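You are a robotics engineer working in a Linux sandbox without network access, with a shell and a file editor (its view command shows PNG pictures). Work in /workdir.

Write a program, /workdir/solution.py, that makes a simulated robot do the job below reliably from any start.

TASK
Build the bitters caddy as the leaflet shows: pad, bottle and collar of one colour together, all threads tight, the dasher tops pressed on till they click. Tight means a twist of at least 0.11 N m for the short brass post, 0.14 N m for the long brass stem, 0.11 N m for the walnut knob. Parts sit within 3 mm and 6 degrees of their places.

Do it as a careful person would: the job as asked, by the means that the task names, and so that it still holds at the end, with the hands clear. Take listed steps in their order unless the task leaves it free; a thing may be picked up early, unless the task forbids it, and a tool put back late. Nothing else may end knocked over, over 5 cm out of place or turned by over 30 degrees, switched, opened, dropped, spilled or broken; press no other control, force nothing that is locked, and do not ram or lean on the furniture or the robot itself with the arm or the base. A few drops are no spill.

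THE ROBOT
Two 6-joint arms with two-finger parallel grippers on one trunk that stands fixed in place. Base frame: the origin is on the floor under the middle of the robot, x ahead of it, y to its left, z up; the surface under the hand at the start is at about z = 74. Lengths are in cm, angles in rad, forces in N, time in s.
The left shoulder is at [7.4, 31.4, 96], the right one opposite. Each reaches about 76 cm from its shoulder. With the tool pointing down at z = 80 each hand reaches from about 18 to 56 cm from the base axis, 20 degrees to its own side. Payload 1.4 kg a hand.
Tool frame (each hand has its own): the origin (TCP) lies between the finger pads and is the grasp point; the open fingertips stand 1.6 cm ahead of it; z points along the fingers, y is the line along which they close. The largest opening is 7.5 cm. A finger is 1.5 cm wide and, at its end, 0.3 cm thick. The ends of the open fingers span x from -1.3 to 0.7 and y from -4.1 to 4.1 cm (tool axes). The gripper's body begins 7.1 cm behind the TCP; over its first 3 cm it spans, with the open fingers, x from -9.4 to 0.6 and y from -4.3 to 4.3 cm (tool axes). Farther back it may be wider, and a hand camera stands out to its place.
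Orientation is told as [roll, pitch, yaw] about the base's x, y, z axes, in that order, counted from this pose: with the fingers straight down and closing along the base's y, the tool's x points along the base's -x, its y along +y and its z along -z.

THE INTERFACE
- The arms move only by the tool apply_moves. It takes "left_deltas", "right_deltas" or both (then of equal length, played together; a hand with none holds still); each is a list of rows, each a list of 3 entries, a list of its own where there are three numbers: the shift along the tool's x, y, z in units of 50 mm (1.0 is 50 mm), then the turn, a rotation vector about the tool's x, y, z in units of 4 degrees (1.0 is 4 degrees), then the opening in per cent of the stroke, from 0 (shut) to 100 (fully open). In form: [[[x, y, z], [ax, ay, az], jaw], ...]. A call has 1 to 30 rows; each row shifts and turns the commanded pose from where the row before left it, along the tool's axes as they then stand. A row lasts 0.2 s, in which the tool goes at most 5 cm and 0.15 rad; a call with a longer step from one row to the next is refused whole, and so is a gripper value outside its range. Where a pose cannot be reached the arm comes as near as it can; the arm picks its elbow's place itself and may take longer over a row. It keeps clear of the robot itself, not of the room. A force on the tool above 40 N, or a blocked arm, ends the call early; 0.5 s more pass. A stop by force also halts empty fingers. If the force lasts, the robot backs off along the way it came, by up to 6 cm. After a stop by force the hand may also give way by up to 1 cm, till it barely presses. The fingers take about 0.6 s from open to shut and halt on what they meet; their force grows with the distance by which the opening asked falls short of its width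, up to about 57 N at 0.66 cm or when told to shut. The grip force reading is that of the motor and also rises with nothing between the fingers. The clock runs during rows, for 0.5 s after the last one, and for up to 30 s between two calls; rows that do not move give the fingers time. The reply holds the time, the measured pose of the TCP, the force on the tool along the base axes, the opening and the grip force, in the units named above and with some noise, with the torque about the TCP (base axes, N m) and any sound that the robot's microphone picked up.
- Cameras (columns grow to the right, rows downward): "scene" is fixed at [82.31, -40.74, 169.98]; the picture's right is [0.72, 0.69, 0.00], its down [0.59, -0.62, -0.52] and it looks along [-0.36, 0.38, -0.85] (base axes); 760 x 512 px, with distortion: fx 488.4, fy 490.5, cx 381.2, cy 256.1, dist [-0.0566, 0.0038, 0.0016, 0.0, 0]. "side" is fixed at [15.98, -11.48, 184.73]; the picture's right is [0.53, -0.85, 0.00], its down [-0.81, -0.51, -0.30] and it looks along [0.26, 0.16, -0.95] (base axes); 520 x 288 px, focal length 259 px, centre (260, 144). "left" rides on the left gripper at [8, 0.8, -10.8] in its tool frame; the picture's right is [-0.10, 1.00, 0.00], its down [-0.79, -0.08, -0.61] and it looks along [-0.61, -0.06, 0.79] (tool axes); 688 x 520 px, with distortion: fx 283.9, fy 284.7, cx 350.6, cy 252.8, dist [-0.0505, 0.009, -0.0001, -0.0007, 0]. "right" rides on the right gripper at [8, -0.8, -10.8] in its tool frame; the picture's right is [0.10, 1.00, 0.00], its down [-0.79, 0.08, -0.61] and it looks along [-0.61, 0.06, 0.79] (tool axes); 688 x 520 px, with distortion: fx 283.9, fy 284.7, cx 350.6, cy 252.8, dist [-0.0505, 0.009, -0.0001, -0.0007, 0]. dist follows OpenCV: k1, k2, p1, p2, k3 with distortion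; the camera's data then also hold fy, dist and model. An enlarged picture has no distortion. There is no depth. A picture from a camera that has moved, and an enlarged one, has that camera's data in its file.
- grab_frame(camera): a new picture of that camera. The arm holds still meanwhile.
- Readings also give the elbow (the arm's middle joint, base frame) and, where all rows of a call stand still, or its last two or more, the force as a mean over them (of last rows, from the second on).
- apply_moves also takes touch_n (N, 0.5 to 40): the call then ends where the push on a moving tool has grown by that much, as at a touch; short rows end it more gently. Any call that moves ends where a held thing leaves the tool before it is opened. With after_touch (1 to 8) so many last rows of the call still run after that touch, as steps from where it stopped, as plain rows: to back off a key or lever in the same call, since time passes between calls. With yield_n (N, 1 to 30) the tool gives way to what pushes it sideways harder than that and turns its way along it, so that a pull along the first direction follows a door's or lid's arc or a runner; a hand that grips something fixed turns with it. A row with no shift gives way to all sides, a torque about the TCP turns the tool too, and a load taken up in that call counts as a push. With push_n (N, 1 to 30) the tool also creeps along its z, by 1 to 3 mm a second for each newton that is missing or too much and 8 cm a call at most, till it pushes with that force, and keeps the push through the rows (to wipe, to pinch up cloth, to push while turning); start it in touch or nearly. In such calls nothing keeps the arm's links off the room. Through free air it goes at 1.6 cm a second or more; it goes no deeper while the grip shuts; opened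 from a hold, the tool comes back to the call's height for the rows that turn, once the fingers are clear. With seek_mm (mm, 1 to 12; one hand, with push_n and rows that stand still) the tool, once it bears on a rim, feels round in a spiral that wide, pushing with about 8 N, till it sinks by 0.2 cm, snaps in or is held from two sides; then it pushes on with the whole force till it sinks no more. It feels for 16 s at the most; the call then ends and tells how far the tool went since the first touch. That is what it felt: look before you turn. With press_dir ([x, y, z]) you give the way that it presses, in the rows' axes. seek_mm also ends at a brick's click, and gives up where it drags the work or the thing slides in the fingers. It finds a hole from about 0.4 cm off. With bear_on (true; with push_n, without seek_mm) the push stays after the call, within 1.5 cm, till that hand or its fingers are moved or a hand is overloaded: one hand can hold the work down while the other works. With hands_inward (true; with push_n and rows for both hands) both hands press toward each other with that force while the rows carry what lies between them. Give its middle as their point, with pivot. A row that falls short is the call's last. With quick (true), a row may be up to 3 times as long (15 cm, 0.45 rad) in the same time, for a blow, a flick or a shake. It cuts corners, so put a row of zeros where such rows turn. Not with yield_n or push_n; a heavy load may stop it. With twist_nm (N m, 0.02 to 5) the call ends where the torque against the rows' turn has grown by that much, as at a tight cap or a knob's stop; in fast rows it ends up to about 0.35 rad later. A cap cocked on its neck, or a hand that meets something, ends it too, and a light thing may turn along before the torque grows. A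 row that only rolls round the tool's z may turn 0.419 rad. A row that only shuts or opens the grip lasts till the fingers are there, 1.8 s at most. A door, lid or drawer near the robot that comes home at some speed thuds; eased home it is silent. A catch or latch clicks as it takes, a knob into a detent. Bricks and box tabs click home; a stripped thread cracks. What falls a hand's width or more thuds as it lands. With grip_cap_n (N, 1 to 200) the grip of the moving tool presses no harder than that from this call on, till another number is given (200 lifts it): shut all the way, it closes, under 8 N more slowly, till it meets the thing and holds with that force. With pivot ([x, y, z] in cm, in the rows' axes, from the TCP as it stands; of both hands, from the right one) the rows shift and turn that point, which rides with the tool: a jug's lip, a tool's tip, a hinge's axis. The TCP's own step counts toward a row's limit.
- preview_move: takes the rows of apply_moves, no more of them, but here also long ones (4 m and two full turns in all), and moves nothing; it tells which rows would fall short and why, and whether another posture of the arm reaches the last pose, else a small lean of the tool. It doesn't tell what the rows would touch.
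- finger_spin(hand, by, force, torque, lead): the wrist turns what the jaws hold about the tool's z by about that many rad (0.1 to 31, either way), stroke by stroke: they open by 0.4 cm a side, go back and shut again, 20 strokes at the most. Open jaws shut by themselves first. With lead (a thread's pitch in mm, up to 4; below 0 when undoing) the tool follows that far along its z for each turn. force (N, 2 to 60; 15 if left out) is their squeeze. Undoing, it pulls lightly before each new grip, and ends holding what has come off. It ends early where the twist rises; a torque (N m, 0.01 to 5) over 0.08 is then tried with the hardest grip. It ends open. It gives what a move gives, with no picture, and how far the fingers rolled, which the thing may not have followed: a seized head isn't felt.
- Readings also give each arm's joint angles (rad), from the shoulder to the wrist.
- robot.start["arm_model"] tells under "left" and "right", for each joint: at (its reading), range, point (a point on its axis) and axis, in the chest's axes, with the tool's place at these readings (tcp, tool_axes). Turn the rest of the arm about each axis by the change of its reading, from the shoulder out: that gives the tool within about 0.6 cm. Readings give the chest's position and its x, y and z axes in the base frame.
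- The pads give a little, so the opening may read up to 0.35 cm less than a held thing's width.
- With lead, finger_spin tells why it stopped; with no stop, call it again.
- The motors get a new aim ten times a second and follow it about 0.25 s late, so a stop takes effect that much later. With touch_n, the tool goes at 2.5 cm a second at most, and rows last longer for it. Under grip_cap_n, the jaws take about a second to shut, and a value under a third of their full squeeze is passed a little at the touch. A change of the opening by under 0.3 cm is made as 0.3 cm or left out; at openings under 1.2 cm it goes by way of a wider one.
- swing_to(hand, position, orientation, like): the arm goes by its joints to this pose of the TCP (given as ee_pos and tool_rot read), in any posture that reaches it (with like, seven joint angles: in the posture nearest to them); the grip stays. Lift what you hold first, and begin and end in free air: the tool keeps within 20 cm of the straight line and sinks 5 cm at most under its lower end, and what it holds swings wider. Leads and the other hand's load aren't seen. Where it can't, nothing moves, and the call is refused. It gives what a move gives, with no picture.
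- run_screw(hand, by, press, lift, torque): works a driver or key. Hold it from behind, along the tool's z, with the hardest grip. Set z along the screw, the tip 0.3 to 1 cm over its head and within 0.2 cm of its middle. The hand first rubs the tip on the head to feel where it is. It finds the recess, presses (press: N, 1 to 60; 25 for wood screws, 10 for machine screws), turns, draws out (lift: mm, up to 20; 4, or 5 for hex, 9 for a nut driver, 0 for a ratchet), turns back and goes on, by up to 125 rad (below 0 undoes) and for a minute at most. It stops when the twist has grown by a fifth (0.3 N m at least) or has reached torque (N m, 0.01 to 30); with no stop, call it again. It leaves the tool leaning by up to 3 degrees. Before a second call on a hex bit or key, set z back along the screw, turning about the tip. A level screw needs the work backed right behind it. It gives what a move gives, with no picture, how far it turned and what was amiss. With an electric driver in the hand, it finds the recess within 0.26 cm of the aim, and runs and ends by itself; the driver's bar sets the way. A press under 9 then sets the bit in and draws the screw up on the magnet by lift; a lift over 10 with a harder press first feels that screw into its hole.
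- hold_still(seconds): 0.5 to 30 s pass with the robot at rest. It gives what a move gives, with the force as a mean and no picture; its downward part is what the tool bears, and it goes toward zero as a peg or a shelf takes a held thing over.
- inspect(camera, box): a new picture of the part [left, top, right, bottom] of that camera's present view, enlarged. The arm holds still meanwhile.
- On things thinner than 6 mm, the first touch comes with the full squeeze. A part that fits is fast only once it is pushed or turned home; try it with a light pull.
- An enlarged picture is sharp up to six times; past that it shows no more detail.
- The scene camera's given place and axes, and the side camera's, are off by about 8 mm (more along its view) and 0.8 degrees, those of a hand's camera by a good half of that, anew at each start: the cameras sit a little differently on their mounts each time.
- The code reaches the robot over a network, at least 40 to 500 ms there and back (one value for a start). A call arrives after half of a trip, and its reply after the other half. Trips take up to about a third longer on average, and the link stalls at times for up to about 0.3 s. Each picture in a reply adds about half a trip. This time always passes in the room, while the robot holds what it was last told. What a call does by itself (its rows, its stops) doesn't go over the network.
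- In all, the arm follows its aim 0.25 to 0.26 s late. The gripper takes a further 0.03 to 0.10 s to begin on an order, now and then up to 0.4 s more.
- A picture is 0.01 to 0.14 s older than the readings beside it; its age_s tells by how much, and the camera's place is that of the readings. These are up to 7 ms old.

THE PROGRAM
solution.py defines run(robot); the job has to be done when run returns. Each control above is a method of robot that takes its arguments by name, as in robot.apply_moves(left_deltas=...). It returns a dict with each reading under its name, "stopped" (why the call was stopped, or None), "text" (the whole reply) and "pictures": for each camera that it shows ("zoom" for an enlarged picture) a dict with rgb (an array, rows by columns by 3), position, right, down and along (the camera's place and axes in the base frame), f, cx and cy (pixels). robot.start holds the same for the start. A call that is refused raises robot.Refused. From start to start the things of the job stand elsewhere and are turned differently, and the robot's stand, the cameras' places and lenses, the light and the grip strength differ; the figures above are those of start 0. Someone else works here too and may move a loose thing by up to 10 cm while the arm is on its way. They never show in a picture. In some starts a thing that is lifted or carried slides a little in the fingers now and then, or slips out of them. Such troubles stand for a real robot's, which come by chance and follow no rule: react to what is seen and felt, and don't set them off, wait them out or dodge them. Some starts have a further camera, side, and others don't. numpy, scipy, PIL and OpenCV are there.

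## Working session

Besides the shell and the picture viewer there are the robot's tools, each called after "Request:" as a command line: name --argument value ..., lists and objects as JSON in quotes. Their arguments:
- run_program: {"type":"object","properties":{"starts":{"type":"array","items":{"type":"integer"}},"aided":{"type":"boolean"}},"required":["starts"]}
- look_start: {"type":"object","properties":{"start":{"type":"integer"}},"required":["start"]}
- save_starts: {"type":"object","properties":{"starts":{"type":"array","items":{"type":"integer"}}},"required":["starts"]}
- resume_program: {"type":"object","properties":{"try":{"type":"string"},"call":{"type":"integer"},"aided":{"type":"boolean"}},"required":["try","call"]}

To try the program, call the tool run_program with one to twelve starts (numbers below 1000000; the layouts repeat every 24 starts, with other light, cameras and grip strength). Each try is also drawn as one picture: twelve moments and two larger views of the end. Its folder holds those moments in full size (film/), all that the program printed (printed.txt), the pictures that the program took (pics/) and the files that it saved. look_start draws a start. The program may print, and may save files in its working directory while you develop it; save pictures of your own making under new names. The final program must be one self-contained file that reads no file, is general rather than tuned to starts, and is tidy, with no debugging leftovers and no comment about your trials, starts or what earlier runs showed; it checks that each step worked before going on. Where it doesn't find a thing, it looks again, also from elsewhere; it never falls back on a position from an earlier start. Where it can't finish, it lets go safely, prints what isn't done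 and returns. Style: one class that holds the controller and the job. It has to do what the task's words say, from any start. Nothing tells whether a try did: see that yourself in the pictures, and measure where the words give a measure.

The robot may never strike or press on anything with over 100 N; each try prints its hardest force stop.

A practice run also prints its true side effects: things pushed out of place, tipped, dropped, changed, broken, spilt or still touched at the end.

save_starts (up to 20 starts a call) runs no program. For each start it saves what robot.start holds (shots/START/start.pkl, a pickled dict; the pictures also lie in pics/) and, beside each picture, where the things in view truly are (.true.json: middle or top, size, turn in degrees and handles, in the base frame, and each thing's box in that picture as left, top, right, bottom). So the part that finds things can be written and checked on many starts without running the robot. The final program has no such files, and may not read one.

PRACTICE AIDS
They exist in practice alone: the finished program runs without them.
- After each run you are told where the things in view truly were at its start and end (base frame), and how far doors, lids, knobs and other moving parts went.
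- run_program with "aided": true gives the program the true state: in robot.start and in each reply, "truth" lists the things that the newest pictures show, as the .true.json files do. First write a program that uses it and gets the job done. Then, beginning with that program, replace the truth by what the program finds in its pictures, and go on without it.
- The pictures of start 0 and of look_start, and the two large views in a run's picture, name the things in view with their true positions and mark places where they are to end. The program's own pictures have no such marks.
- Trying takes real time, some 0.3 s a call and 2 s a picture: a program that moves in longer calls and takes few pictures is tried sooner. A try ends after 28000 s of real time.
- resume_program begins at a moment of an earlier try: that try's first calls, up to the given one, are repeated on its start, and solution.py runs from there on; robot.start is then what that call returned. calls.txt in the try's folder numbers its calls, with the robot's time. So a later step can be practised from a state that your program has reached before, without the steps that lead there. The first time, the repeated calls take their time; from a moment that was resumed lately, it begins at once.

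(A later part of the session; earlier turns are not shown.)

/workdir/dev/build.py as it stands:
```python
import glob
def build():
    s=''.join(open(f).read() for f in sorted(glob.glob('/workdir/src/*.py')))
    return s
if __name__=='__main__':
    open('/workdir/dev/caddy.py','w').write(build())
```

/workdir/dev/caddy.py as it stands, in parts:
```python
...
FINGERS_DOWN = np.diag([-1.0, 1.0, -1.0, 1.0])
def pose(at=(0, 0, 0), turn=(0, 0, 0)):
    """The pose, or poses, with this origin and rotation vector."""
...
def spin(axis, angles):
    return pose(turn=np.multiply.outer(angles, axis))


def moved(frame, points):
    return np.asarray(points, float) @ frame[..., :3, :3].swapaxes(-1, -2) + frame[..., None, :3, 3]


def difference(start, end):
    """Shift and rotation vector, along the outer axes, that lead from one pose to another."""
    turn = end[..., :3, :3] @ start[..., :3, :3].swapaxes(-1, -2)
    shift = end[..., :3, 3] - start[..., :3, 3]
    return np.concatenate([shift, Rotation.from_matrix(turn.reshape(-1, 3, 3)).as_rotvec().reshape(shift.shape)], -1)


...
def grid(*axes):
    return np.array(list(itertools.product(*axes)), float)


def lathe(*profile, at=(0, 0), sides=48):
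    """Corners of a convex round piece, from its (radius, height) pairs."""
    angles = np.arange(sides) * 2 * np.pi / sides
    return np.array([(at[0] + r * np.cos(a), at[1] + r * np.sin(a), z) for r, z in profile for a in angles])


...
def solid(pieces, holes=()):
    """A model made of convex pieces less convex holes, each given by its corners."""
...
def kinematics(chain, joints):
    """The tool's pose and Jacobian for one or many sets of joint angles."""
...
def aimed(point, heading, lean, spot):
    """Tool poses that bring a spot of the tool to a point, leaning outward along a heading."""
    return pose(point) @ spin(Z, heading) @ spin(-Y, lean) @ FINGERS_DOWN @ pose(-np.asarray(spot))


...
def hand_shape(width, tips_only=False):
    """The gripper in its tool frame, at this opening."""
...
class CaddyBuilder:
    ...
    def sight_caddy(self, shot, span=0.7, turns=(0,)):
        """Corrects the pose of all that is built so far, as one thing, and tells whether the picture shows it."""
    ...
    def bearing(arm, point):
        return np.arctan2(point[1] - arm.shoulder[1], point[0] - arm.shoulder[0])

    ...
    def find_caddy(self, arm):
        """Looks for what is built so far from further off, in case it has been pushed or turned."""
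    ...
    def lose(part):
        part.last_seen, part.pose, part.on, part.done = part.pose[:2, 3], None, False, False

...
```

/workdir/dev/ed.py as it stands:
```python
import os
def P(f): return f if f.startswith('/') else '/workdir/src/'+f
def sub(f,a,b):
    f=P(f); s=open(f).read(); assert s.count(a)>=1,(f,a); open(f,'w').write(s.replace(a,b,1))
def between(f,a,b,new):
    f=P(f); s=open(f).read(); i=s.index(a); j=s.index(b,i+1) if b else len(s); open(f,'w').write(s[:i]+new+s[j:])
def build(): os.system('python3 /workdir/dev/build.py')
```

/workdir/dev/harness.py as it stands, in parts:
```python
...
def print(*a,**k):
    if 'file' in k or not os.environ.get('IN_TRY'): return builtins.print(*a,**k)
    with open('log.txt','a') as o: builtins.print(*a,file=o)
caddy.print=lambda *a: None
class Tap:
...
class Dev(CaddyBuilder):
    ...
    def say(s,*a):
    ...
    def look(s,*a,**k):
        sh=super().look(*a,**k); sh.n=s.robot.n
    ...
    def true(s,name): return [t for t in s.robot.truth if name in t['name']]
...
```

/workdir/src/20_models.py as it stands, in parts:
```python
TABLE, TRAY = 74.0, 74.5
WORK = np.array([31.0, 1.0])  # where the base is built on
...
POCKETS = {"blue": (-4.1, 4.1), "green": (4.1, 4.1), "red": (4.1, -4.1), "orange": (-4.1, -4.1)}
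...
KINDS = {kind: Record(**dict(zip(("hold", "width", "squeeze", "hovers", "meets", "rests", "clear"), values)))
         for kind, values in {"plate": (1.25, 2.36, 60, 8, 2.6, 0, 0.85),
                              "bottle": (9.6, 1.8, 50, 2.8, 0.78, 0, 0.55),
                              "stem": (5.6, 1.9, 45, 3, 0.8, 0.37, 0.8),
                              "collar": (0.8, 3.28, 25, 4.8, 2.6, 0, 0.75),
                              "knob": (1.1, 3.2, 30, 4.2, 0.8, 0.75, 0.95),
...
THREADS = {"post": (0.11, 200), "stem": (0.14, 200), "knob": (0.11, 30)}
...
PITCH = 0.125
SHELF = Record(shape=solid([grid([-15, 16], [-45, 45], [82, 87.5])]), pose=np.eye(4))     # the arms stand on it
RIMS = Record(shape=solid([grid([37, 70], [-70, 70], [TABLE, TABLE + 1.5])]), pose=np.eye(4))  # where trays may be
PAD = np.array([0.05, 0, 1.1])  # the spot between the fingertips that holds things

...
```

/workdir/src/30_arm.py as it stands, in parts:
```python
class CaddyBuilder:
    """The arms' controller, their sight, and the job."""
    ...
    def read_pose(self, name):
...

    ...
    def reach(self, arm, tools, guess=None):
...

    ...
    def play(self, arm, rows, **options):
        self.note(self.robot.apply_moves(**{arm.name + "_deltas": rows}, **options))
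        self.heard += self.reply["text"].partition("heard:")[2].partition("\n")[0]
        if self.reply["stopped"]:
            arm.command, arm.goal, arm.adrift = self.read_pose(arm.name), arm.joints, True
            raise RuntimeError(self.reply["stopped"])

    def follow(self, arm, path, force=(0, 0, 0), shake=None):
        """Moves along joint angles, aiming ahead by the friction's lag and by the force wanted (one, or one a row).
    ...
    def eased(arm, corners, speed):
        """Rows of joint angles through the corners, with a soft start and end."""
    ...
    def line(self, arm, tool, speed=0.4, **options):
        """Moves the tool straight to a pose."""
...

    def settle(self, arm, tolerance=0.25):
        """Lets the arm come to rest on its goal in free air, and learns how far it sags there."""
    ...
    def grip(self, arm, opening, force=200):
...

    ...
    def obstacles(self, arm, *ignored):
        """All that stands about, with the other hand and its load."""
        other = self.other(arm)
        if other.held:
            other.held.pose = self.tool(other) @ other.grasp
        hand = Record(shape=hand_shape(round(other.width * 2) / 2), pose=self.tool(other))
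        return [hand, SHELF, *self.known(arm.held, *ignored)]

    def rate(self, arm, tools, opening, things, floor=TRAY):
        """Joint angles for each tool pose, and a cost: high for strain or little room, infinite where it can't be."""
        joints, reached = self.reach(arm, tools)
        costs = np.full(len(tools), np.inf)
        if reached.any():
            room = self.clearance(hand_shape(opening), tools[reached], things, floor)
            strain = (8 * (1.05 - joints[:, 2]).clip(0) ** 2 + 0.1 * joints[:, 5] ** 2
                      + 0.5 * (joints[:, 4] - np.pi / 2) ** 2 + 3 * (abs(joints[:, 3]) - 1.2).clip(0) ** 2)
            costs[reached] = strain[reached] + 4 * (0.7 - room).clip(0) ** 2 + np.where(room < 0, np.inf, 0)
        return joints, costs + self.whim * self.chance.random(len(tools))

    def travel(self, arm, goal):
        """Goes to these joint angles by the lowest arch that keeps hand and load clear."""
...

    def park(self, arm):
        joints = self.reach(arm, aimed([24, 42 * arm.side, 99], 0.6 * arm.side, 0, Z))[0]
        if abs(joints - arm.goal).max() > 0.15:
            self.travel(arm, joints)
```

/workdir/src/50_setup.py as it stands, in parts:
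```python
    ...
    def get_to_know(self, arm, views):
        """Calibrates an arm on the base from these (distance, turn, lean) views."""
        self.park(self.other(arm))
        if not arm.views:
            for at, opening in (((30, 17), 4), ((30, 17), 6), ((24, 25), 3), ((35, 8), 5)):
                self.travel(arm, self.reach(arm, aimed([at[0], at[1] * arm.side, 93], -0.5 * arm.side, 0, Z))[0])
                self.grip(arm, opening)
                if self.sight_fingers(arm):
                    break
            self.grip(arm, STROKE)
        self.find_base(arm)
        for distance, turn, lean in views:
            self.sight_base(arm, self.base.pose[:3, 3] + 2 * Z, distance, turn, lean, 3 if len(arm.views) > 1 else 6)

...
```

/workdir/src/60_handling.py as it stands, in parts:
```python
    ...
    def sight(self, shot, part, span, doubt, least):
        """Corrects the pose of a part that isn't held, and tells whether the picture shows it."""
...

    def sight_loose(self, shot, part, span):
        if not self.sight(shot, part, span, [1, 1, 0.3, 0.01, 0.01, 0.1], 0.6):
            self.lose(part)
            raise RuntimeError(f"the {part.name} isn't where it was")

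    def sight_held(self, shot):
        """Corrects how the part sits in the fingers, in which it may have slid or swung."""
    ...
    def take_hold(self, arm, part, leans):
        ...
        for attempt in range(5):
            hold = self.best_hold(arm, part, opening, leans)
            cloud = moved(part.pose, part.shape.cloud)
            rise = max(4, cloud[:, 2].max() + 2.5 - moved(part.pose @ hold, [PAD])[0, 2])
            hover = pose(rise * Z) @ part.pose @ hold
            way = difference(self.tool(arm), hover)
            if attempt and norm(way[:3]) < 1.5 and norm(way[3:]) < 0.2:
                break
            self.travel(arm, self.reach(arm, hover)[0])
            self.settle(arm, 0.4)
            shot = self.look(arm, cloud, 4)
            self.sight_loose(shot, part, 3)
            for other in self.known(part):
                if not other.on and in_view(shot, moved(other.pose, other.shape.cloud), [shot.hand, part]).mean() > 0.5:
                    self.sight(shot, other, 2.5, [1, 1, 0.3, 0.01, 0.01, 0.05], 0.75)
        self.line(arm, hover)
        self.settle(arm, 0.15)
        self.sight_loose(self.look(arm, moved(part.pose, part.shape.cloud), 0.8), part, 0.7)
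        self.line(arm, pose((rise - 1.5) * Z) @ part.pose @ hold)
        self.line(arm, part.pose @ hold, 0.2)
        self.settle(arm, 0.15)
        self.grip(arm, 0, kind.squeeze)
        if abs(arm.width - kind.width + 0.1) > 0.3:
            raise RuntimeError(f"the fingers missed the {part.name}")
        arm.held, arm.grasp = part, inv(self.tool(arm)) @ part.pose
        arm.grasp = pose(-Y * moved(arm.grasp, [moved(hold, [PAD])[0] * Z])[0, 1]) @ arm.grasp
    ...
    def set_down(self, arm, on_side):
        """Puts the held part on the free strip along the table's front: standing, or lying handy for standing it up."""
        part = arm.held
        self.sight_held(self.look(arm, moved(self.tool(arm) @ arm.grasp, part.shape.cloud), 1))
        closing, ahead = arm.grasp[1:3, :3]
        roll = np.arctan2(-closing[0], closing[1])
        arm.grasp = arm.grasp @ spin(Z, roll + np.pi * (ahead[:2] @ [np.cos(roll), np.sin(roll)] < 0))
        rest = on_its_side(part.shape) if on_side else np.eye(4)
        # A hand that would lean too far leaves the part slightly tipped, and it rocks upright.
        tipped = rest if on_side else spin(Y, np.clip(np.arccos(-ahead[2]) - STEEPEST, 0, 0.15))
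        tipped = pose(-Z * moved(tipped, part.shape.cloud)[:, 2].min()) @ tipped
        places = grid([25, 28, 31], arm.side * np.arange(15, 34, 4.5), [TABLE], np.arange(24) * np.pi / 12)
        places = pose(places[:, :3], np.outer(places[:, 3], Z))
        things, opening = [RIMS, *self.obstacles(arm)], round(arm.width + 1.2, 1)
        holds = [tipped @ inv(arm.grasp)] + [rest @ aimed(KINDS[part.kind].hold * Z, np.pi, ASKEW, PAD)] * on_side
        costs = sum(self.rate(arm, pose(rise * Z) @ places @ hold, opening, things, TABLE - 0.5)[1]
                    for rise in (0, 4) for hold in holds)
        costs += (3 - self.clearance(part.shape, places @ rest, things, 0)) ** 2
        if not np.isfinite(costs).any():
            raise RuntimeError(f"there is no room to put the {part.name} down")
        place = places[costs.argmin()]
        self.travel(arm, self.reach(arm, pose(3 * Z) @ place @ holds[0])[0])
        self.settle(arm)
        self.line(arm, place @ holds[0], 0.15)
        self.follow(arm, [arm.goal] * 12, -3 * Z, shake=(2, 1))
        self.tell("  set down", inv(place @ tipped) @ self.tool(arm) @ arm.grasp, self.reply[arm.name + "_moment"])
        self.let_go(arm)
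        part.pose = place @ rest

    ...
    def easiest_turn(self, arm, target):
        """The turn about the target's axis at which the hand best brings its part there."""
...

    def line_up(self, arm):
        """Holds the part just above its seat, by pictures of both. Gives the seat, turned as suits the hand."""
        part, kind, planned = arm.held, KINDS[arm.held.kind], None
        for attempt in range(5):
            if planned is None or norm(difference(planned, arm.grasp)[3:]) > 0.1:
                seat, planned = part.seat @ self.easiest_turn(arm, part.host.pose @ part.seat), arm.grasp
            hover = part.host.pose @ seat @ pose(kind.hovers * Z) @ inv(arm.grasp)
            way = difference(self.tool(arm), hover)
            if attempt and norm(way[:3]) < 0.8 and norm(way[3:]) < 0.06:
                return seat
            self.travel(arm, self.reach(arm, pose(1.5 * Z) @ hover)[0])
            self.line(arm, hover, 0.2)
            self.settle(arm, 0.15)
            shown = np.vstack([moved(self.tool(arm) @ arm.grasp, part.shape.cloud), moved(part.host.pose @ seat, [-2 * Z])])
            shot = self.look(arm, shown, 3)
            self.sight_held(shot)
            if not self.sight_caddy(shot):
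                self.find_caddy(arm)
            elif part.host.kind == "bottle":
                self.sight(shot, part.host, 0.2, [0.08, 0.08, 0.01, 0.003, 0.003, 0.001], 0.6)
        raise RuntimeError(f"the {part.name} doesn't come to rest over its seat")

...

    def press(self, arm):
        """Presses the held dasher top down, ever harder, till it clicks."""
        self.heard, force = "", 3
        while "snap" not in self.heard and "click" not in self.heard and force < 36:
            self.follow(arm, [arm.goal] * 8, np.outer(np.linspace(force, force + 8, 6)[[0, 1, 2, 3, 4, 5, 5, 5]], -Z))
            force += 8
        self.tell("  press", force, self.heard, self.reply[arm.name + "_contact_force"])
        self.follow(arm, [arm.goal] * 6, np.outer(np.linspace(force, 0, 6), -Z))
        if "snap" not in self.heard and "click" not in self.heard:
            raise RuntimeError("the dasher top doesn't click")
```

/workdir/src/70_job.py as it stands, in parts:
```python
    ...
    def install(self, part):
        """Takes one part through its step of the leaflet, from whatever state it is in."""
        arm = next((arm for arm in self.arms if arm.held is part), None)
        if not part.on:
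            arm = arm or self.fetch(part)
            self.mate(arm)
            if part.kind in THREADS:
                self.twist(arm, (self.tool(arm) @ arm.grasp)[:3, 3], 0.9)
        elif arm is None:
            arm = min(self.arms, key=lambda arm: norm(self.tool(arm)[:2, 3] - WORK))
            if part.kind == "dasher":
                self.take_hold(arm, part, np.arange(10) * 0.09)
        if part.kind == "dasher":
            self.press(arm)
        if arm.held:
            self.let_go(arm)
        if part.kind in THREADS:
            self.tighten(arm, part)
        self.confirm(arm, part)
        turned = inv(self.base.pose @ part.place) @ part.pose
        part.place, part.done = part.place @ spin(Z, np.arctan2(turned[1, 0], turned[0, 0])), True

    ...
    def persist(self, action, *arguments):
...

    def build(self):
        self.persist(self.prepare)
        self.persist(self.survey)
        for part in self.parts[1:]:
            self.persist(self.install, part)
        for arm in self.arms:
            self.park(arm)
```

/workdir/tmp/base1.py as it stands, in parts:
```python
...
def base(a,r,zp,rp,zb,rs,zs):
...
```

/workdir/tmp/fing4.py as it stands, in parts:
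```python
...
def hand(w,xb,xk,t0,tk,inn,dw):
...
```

View /workdir/tmp/a.png

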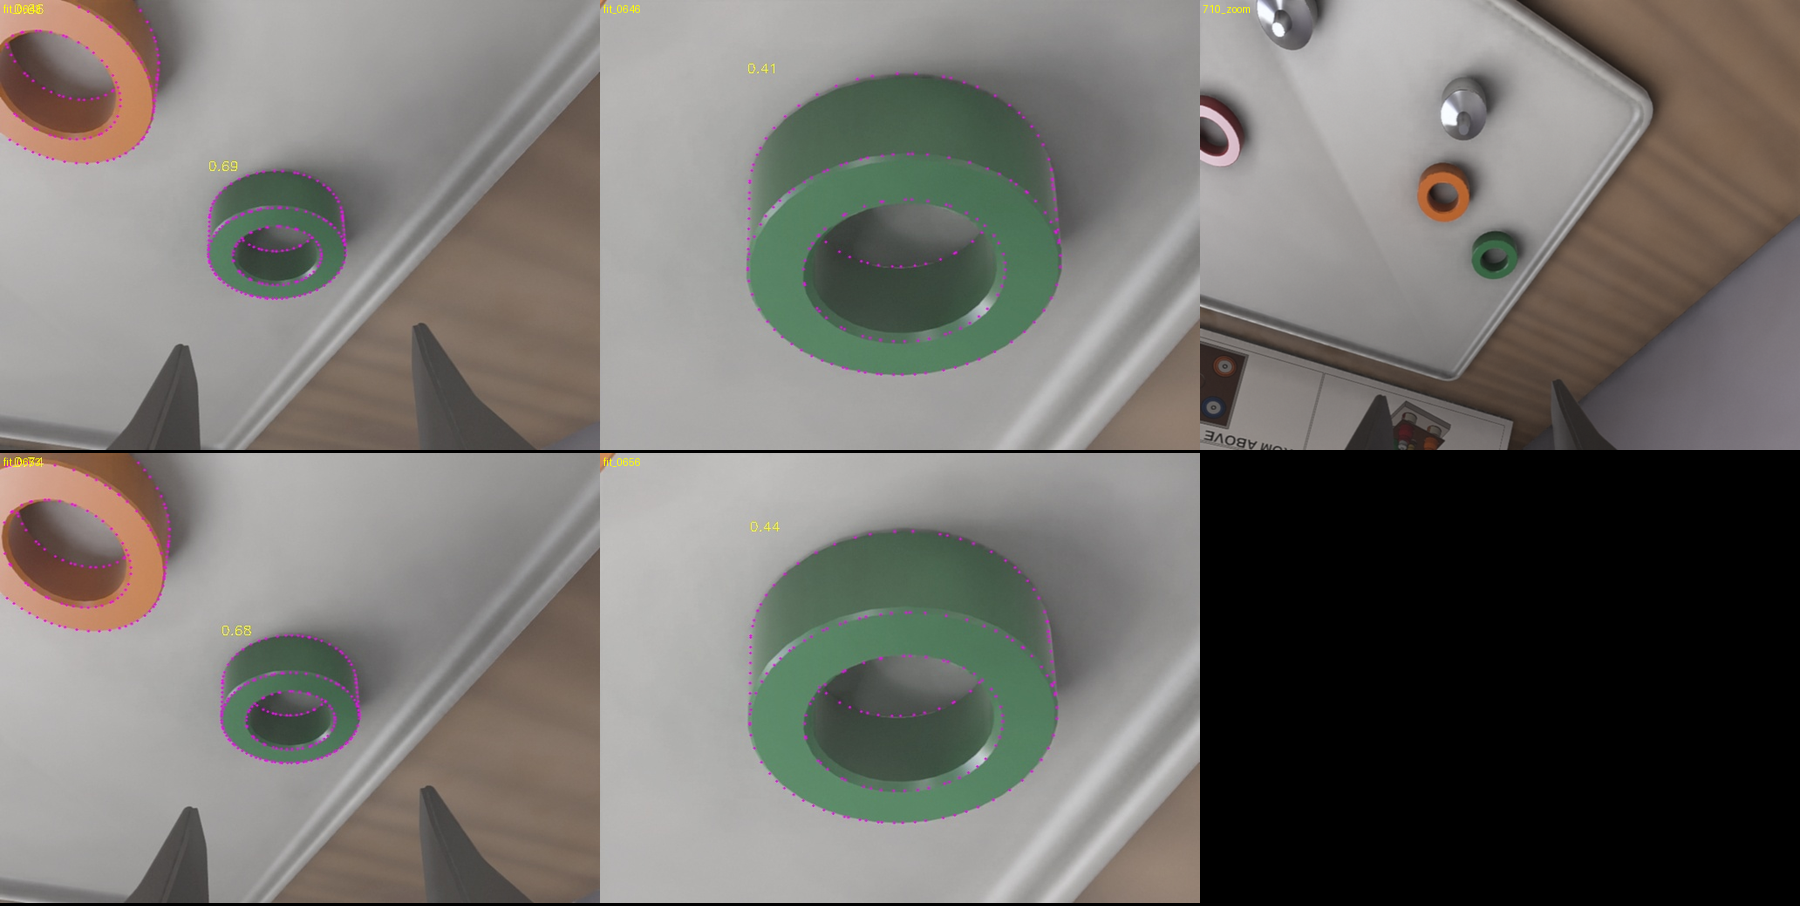

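```bash
cd /workdir && python3 - <<'E'
import glob
for f in sorted(glob.glob('runs/02[45]_*/trace.txt')):
    t0=0;out=[]
    for l in open(f):
        w=l.split(); n=int(w[3]); t=float(w[5])
        if w[1]=='apply' and t-t0<0.2*n+0.4 and 'stopped' not in l: out.append((w[0],n,round(t-t0,1)))
        if w[1]=='apply' and t-t0>0.2*n+4 and n>2: out.append(('slow',w[0],n,round(t-t0,1)))
        t0=t
    print(f,out[:14])
E
python3 - <<'E'
import glob,json,numpy as np
for s in (0,1,5,12,17,20):
    f=glob.glob(f'/workdir/shots/{s}/pics/*scene*.true.json')
    if f:
        d=json.load(open(f[0])); d=d if isinstance(d,list) else d.get('things',d)
        print(s,[(t['name'][:14],t.get('centre')) for t in d if 'bottle' not in t['name'] and 'collar' not in t['name'] and 'dasher' not in t['name']])
E
```

```text
runs/024_start49/trace.txt [('slow', '89', 4, 31.9)]
runs/024_start50/trace.txt []
runs/024_start58/trace.txt [('slow', '87', 4, 31.8)]
runs/024_start60/trace.txt []
runs/024_start65/trace.txt [('slow', '85', 4, 31.8)]
runs/024_start68/trace.txt [('18', 25, 5.2), ('slow', '122', 4, 32.0)]
runs/025_start73/trace.txt [('slow', '84', 4, 32.4), ('110', 17, 1.2), ('111', 14, 1.2), ('112', 23, 1.1), ('113', 30, 4.4)]
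runs/025_start74/trace.txt []
runs/025_start82/trace.txt [('slow', '85', 4, 30.6)]
runs/025_start84/trace.txt [('119', 18, 1.1), ('120', 14, 1.2), ('121', 24, 1.2)]
runs/025_start89/trace.txt [('slow', '85', 4, 31.5)]
runs/025_start92/trace.txt [('slow', '88', 4, 32.4)]
0 [('marble caddy b', [43.2, 9.0, 75.4]), ('walnut gallery', [58.6, -26.2, 75.4]), ('short brass po', [57.7, -38.2, 77.6]), ('long brass ste', [63.2, -37.9, 78.4]), ('walnut knob', [47.2, -39.3, 75.8])]
1 [('marble caddy b', [45.0, 6.4, 75.4]), ('walnut gallery', [58.3, -26.1, 75.4]), ('short brass po', [51.0, -39.1, 75.4]), ('long brass ste', [62.3, -38.1, 78.4]), ('walnut knob', [46.3, -38.6, 75.8])]
5 [('marble caddy b', [50.8, 4.0, 75.4]), ('walnut gallery', [59.7, -26.9, 75.4]), ('short brass po', [59.8, -39.0, 77.6]), ('long brass ste', [65.3, -38.3, 78.4]), ('walnut knob', [49.5, -40.9, 75.8])]
12 [('marble caddy b', [46.8, -1.8, 75.4]), ('walnut gallery', [58.3, -36.1, 75.4]), ('short brass po', [53.0, -48.6, 75.4]), ('long brass ste', [62.3, -48.1, 78.4]), ('walnut knob', [46.3, -48.6, 75.8])]
17 [('marble caddy b', [45.9, 16.6, 75.4]), ('walnut gallery', [58.1, -14.8, 75.4]), ('short brass po', [58.0, -27.6, 75.4]), ('long brass ste', [61.9, -26.8, 78.4]), ('walnut knob', [45.9, -27.1, 75.8])]
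20 [('marble caddy b', [54.1, 1.4, 75.4]), ('walnut gallery', [58.9, -29.4, 75.4]), ('short brass po', [48.9, -24.9, 75.4]), ('long brass ste', [61.1, -42.8, 78.4]), ('walnut knob', [45.1, -42.6, 75.8])]
```

```bash
cd /workdir && cat > tmp/t.py <<'E'
import sys; sys.path.insert(0,'/workdir/dev')
from harness import *
for at,r in (([23.91,-28.1,87.55],[-0.401,-0.096,0.611]),([23.03,-29.14,86.91],[-0.379,-0.093,0.667])):
    T=pose(at,Rotation.from_euler('xyz',r).as_rotvec())@FINGERS_DOWN
    c=moved(T,hand_shape(3.0).cloud); d=norm(c[:,:2]-[7.4,-31.4],axis=1); i=np.argsort(d)[:6]; print(d[i],c[i]); print(moved(T,[[8,-.8,-10.8]]))
E
python3 tmp/t.py
```

```text
[4.359 4.438 4.481 4.502 4.654 4.824] [[ 10.763 -28.627  98.186]
 [ 10.514 -28.239  97.992]
 [ 10.863 -28.556  96.912]
 [ 11.711 -30.104  98.927]
 [ 11.428 -29.069  95.166]
 [ 11.788 -29.396  94.051]]
[[ 14.586 -30.383  96.991]]
[2.705 2.824 2.925 3.249 3.378 3.712] [[  9.833 -30.218  97.548]
 [ 10.107 -30.594  97.732]
 [ 10.182 -30.497  96.458]
 [ 10.269 -29.875  97.754]
 [ 10.748 -30.95   94.695]
 [ 11.108 -31.238  93.571]]
[[ 14.006 -32.106  96.452]]
```

View /workdir/runs/029_start73/pics/143_scene.png

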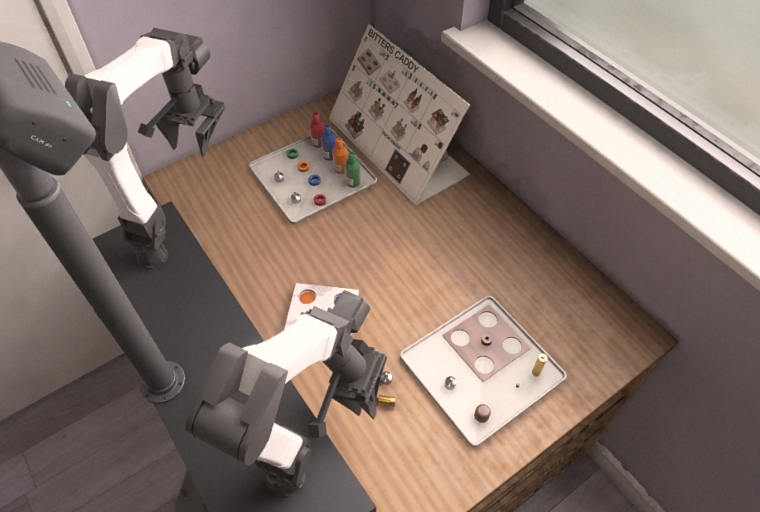

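```bash
cd /workdir && cat > tmp/e.py <<'E'
import sys; sys.path.insert(0,'/workdir/dev')
from ed import *
sub('20_models.py','''SHELF = Record(shape=solid([grid([-15, 16], [-45, 45], [82, 87.5])]), pose=np.eye(4))     # the arms stand on it
RIMS = Record(shape=solid([grid([37, 70], [-70, 70], [TABLE, TABLE + 1.5])]), pose=np.eye(4))  # where trays may be
''','''TRUNK = Record(pose=np.eye(4), shape=solid([grid([-15, 16], [-45, 45], [82, 87.5])] + [
    lathe((5.5, 87), (5.5, 106), at=(7.4, y), sides=12) for y in (31.4, -31.4)]))  # a shelf and two shoulders
RIMS = Record(pose=np.eye(4), shape=solid([grid([37, 70], [-70, 70], [TABLE, TABLE + 1.5])]))  # where trays may be
''')
sub('30_arm.py','[hand, SHELF,','[hand, TRUNK,')
sub('30_arm.py','''        if self.reply["stopped"]:
            arm.command, arm.goal, arm.adrift = self.read_pose(arm.name), arm.joints, True
            raise RuntimeError(self.reply["stopped"])
''','''        if self.reply["stopped"] or "out of reach" in self.reply["text"]:
            arm.command, arm.goal, arm.adrift = self.read_pose(arm.name), arm.joints, True
            raise RuntimeError(self.reply["stopped"] or "the arm can't go that way")
''')
between('30_arm.py','''            strain = (8 *''','''            costs[reached] =''','''            spare = np.minimum(joints - arm.limits[0], arm.limits[1] - joints)
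            strain = (8 * (abs(joints[:, 2] - 1.7) - 0.65).clip(0) ** 2 + 3 * (abs(joints[:, 3]) - 1.2).clip(0) ** 2
                      + 0.5 * (joints[:, 4] - np.pi / 2) ** 2 + 0.1 * joints[:, 5] ** 2
                      + 30 * ((0.15 - spare).clip(0) ** 2).sum(1))
''')
sub('30_arm.py','''    def park(self, arm):''','''    def go(self, arm, tool):
        for guess in (None, arm.goal):
            joints, reached = self.reach(arm, tool, guess)
            if reached:
                return self.travel(arm, joints)
        raise RuntimeError("the hand can't get there")

    def park(self, arm):''')
sub('50_setup.py','self.travel(arm, self.reach(arm, aimed([at[0], at[1] * arm.side, 93], -0.5 * arm.side, 0, Z))[0])','self.go(arm, aimed([at[0], at[1] * arm.side, 93], -0.5 * arm.side, 0, Z))')
f='60_handling.py'
sub(f,'self.travel(arm, self.reach(arm, hover)[0])','self.go(arm, hover)')
sub(f,'self.travel(arm, self.reach(arm, pose(3 * Z) @ place @ holds[0])[0])','self.go(arm, pose(3 * Z) @ place @ holds[0])')
sub(f,'self.travel(arm, self.reach(arm, pose(1.5 * Z) @ hover)[0])','self.go(arm, pose(1.5 * Z) @ hover)')
sub(f,'grid([25, 28, 31], arm.side * np.arange(15, 34, 4.5), [TABLE],','grid([25, 28, 31], np.outer([1, -1], [15, 19, 24, 29, 34]).ravel(), [TABLE],')
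sub(f,'0.01, 0.01, 0.1], 0.6):','0.01, 0.01, 0.1], 0.45 if part.colour in POCKETS else 0.6):')
sub(f,'moved(part.pose, part.shape.cloud), 0.8), part, 0.7)','moved(part.pose, part.shape.cloud), 2.2), part, 0.7)')
between(f,'    def line_up(','    def press(','''    def sight_both(self, arm, seat):
        """Corrects the poses of the held part and its host by one picture, and tells whether it shows the host."""
        part, host = arm.held, arm.held.host
        shown = np.vstack([moved(self.tool(arm) @ arm.grasp, part.shape.cloud), moved(host.pose @ seat, [-2 * Z])])
        shot = self.look(arm, shown, 3)
        self.sight_held(shot)
        if not self.sight_caddy(shot):
            return False
        play = {"bottle": [0.08, 0.08, 0.01, 0.003, 0.003, 0.001], "plate": [0.05, 0.05, 0.03, 0.002, 0.002, 0.04]}
        if host.kind in play and self.sight(shot, host, 0.2, play[host.kind], 0.6):
            host.place = inv(self.base.pose) @ host.pose
        return True

    def line_up(self, arm):
        """Holds the part above its seat, by pictures of both. Gives the seat, turned as suits the hand."""
        part, kind, planned = arm.held, KINDS[arm.held.kind], None
        for attempt in range(5):
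            if planned is None or norm(difference(planned, arm.grasp)[3:]) > 0.1:
                seat, planned = part.seat @ self.easiest_turn(arm, part.host.pose @ part.seat), arm.grasp
            hover = part.host.pose @ seat @ pose(kind.hovers * Z) @ inv(arm.grasp)
            way = difference(self.tool(arm), hover)
            if attempt and norm(way[:3]) < 0.8 and norm(way[3:]) < 0.06:
                return seat
            self.go(arm, pose(1.5 * Z) @ hover)
            self.line(arm, hover, 0.2)
            self.settle(arm)
            if not self.sight_both(arm, seat):
                self.find_caddy(arm)
        raise RuntimeError(f"the {part.name} doesn't come to rest over its seat")

    def mate(self, arm):
        """Slips the held part onto its host, wiggling it where it bears on a rim."""
        part, kind = arm.held, KINDS[arm.held.kind]
        seat = self.line_up(arm)

        def above(height):
            return part.host.pose @ seat @ pose(height * Z) @ inv(arm.grasp)

        def height():
            return (inv(part.host.pose @ seat) @ self.tool(arm) @ arm.grasp)[2, 3]

        if part.kind == "plate":
            self.line(arm, above(6.5), 0.1)
            self.settle(arm, 0.1)
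        self.line(arm, above(kind.meets + 0.45), 0.1)
        self.settle(arm)
        self.sight_both(arm, seat)
        self.line(arm, above(kind.meets + 0.35), 0.1)
        self.settle(arm, 0.07)
        self.probe(arm, seat, "near")
        self.line(arm, above(kind.meets - 0.3), 0.05)
        angles, sinks = np.arange(14) * np.pi / 6, kind.meets - kind.rests > 0.3
        for sideways in (0, 0.8, 1.6, 2.4, 3.2) if sinks else (1.2, 0):
            pushes = np.c_[sideways * np.cos(angles), sideways * np.sin(angles), [-2.5] * 14]
            self.follow(arm, [arm.goal] * 14, pushes, shake=(2, 1.5))
            self.probe(arm, seat, f"wiggle{sideways}")
            if sinks and height() < kind.meets - 0.25:
                self.line(arm, above(kind.rests), 0.1, force=-1.5 * Z, shake=(1.5, 1.5))
                self.follow(arm, [arm.goal] * 10, -3 * Z, shake=(2, 0.5))
                break
        self.probe(arm, seat, "down")
        if height() > kind.rests + 0.25:
            raise RuntimeError(f"the {part.name} doesn't go on")
        if part.kind in THREADS:
            self.twist(arm, (self.tool(arm) @ arm.grasp)[:3, 3], 0.9)
            self.probe(arm, seat, "turned")
            arm.goal, before = arm.joints, height()
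            self.follow(arm, [arm.goal] * 12, 4 * Z, shake=(2.5, 1))
            self.probe(arm, seat, "pulled")
            if height() > before + 0.45:
                raise RuntimeError(f"the {part.name} hasn't caught its thread")
        part.on = True

    def twist(self, arm, axis, angle):
        """Turns the tool clockwise about an upright axis, along the thread, and tells the torque at the end."""
        start = kinematics(arm.true, arm.goal)[0]
        angles = np.linspace(0, -angle, 13)
        tools = pose(axis + np.outer(angles, Z) * PITCH / (2 * np.pi)) @ spin(Z, angles) @ pose(-axis) @ start
        self.follow(arm, self.eased(arm, self.reach(arm, tools)[0], 1), -1.5 * Z * (angle > 0))
        return self.reply[arm.name + "_moment"][2]

    def tighten(self, arm, part):
        """Turns a part home with an upright hand, stroke by stroke, till it resists with more than the twist asked."""
        kind, (tight, squeeze) = KINDS[part.kind], THREADS[part.kind]

        def start(rise):
            point = moved(self.base.pose @ part.place, [(kind.hold + rise) * Z])[0]
            return point, aimed(point, self.bearing(arm, point) + 1.6, 0, PAD)

        self.grip(arm, kind.width + 1.2)
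        self.go(arm, start(5)[1])
        self.settle(arm)
        if not self.sight_caddy(self.look(arm, moved(part.pose, part.shape.cloud), 3)):
            self.find_caddy(arm)
            raise RuntimeError("the caddy has moved")
        free = []
        for stroke in range(int(kind.rests / 0.06) + 7):
            point, tool = start(max(0, kind.rests - 0.06 * stroke))
            self.line(arm, tool, 0.3)
            self.settle(arm)
            if stroke:  # the first stroke, with open fingers, tells the wrist's own friction
                self.grip(arm, 0, squeeze)
                if abs(arm.width - kind.width + 0.1) > 0.3:
                    self.lose(part)
                    raise RuntimeError(f"the {part.name} isn't on its thread")
            turned = hard = 0
            while hard < 3 and turned < (3.6 if hard else 3):
                step = 0.2 if hard else min(1.05, 3.15 - turned)
                twist, turned = self.twist(arm, point, step), turned + step
                self.tell("  stroke", stroke, turned, twist)
                hard = hard + 1 if stroke and twist - np.median(free) > tight + 0.04 else 0
                free += [] if hard else [twist]
            self.follow(arm, [arm.goal] * 2)
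            self.grip(arm, kind.width + 1.2)
            if hard == 3:
                self.line(arm, pose(5 * Z) @ self.tool(arm), 0.3)
                return
            self.twist(arm, point, -turned)
        raise RuntimeError(f"the {part.name} doesn't get tight")

''')
sub('70_job.py','''            self.mate(arm)
            if part.kind in THREADS:
                self.twist(arm, (self.tool(arm) @ arm.grasp)[:3, 3], 0.9)
''','''            self.mate(arm)
''')
between('70_job.py','    def build(',None,'''    def stand_back(self):
        """Puts down whatever a hand still holds, and takes both hands away."""
        for arm in self.arms:
            if arm.held:
                self.set_down(arm, arm.grasp[2, 2] > -0.5)
        for arm in self.arms:
            self.park(arm)

    def build(self):
        try:
            self.persist(self.prepare)
            self.persist(self.survey)
            for part in self.parts[1:]:
                self.persist(self.install, part)
        except RuntimeError as trouble:
            print("Giving up:", trouble)
        try:
            self.persist(self.regain)
            self.persist(self.stand_back)
        except RuntimeError as trouble:
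            print("The hands aren't clear:", trouble)
        missing = [part.name for part in self.parts if not part.done]
        print("Not done: " + ", ".join(missing) if missing else "The caddy is built.")


def run(robot):
    CaddyBuilder(robot).build()
''')
build()
E
python3 tmp/e.py
cat > tmp/t.py <<'E'
import sys; sys.path.insert(0,'/workdir/dev')
from harness import *
class R: start={}; Refused=Exception
d=Dev(R,(29,73,106)); del os.environ['IN_TRY']; d.say=print
arm=d.right
for h in (1.6,-1.55,-2.05):
  for a in d.arms:
    point=np.r_[WORK,80]; print(a.name,h,d.reach(a,aimed(point,d.bearing(a,point)+h,0,PAD)))
E
python3 tmp/t.py
```

```text
left 1.6 (array([0.744, 0.591, 1.749, 0.803, 1.581, 1.542]), np.True_)
right 1.6 (array([ 1.006,  0.642,  1.667,  0.824,  1.547, -1.512]), np.True_)
left -1.55 (array([ 0.976,  0.598,  1.738,  0.807,  1.581, -1.376]), np.True_)
right -1.55 (array([0.783, 0.651, 1.652, 0.83 , 1.547, 1.415]), np.True_)
left -2.05 (array([ 0.969,  0.527,  1.854,  0.761,  1.581, -1.883]), np.True_)
right -2.05 (array([0.79 , 0.579, 1.774, 0.78 , 1.547, 1.921]), np.True_)
```

```bash
cd /workdir && cat > tmp/e.py <<'E'
import sys; sys.path.insert(0,'/workdir/dev')
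from ed import *
f='60_handling.py'
sub(f,'while hard < 3 and turned < (3.6 if hard else 3):','while hard < 3 and (hard or turned < 3):')
sub(f,'self.bearing(arm, point) + 1.6, 0, PAD)','self.bearing(arm, point) + 1.7, 0, PAD)')
sub('/workdir/dev/harness.py','caddy.print=lambda *a: None','caddy.print=lambda *a: None if a[0].startswith("Setback") else (print(*a),builtins.print(*a))')
build()
E
python3 tmp/e.py
cat > solution.py <<'E'
import sys; sys.path.insert(0,'/workdir/dev')
from harness import *
def run(robot):
    d=Dev(robot)
    try: d.build()
    except Exception: d.say(traceback.format_exc()); print(traceback.format_exc()[-300:])
E
cat > dev/sum.py <<'E'
import sys,glob,re
for f in sorted(sum([glob.glob(f'/workdir/runs/{int(r):03d}_*/log.txt') for r in sys.argv[1:]],[])):
    out=[];n=0
    for l in open(f):
        if 'SETBACK' in l: out.append(l.split(']')[0][1:]+':'+l.split('SETBACK')[1].strip()[:75])
        elif l.startswith(('Giving','Not done','The ','Traceback')) or 'Error' in l: out.append(l.strip()[:90])
        elif '=====' in l and ' done' in l: n+=1; last=l
        elif 'heard' in l and 'snap' not in l and 'click' not in l: out.append(l.strip()[:90])
    print(f.split('/')[-2],f'({int(f.split("/")[-2][9:])%24})',n,'done |',' | '.join(out))
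E
cat > dev/lg.sh <<'E'
#!/bin/bash
# lg.sh RUN START FROM TO [file]
f=/workdir/runs/$(printf %03d $1)_start$2/${5:-log}.txt
if [ -z "$5" ]; then awk -v a=$3 -v b=$4 '{n=substr($1,2,length($1)-2)+0} n>=a && n<=b' $f | cut -c1-180; else awk -v a=$3 -v b=$4 '$1>=a && $1<=b' $f | cut -c1-230; fi
E
chmod +x dev/lg.sh; python3 -m pyflakes dev/caddy.py 2>&1 | head
```

```text
python3.13: No module named pyflakes
```

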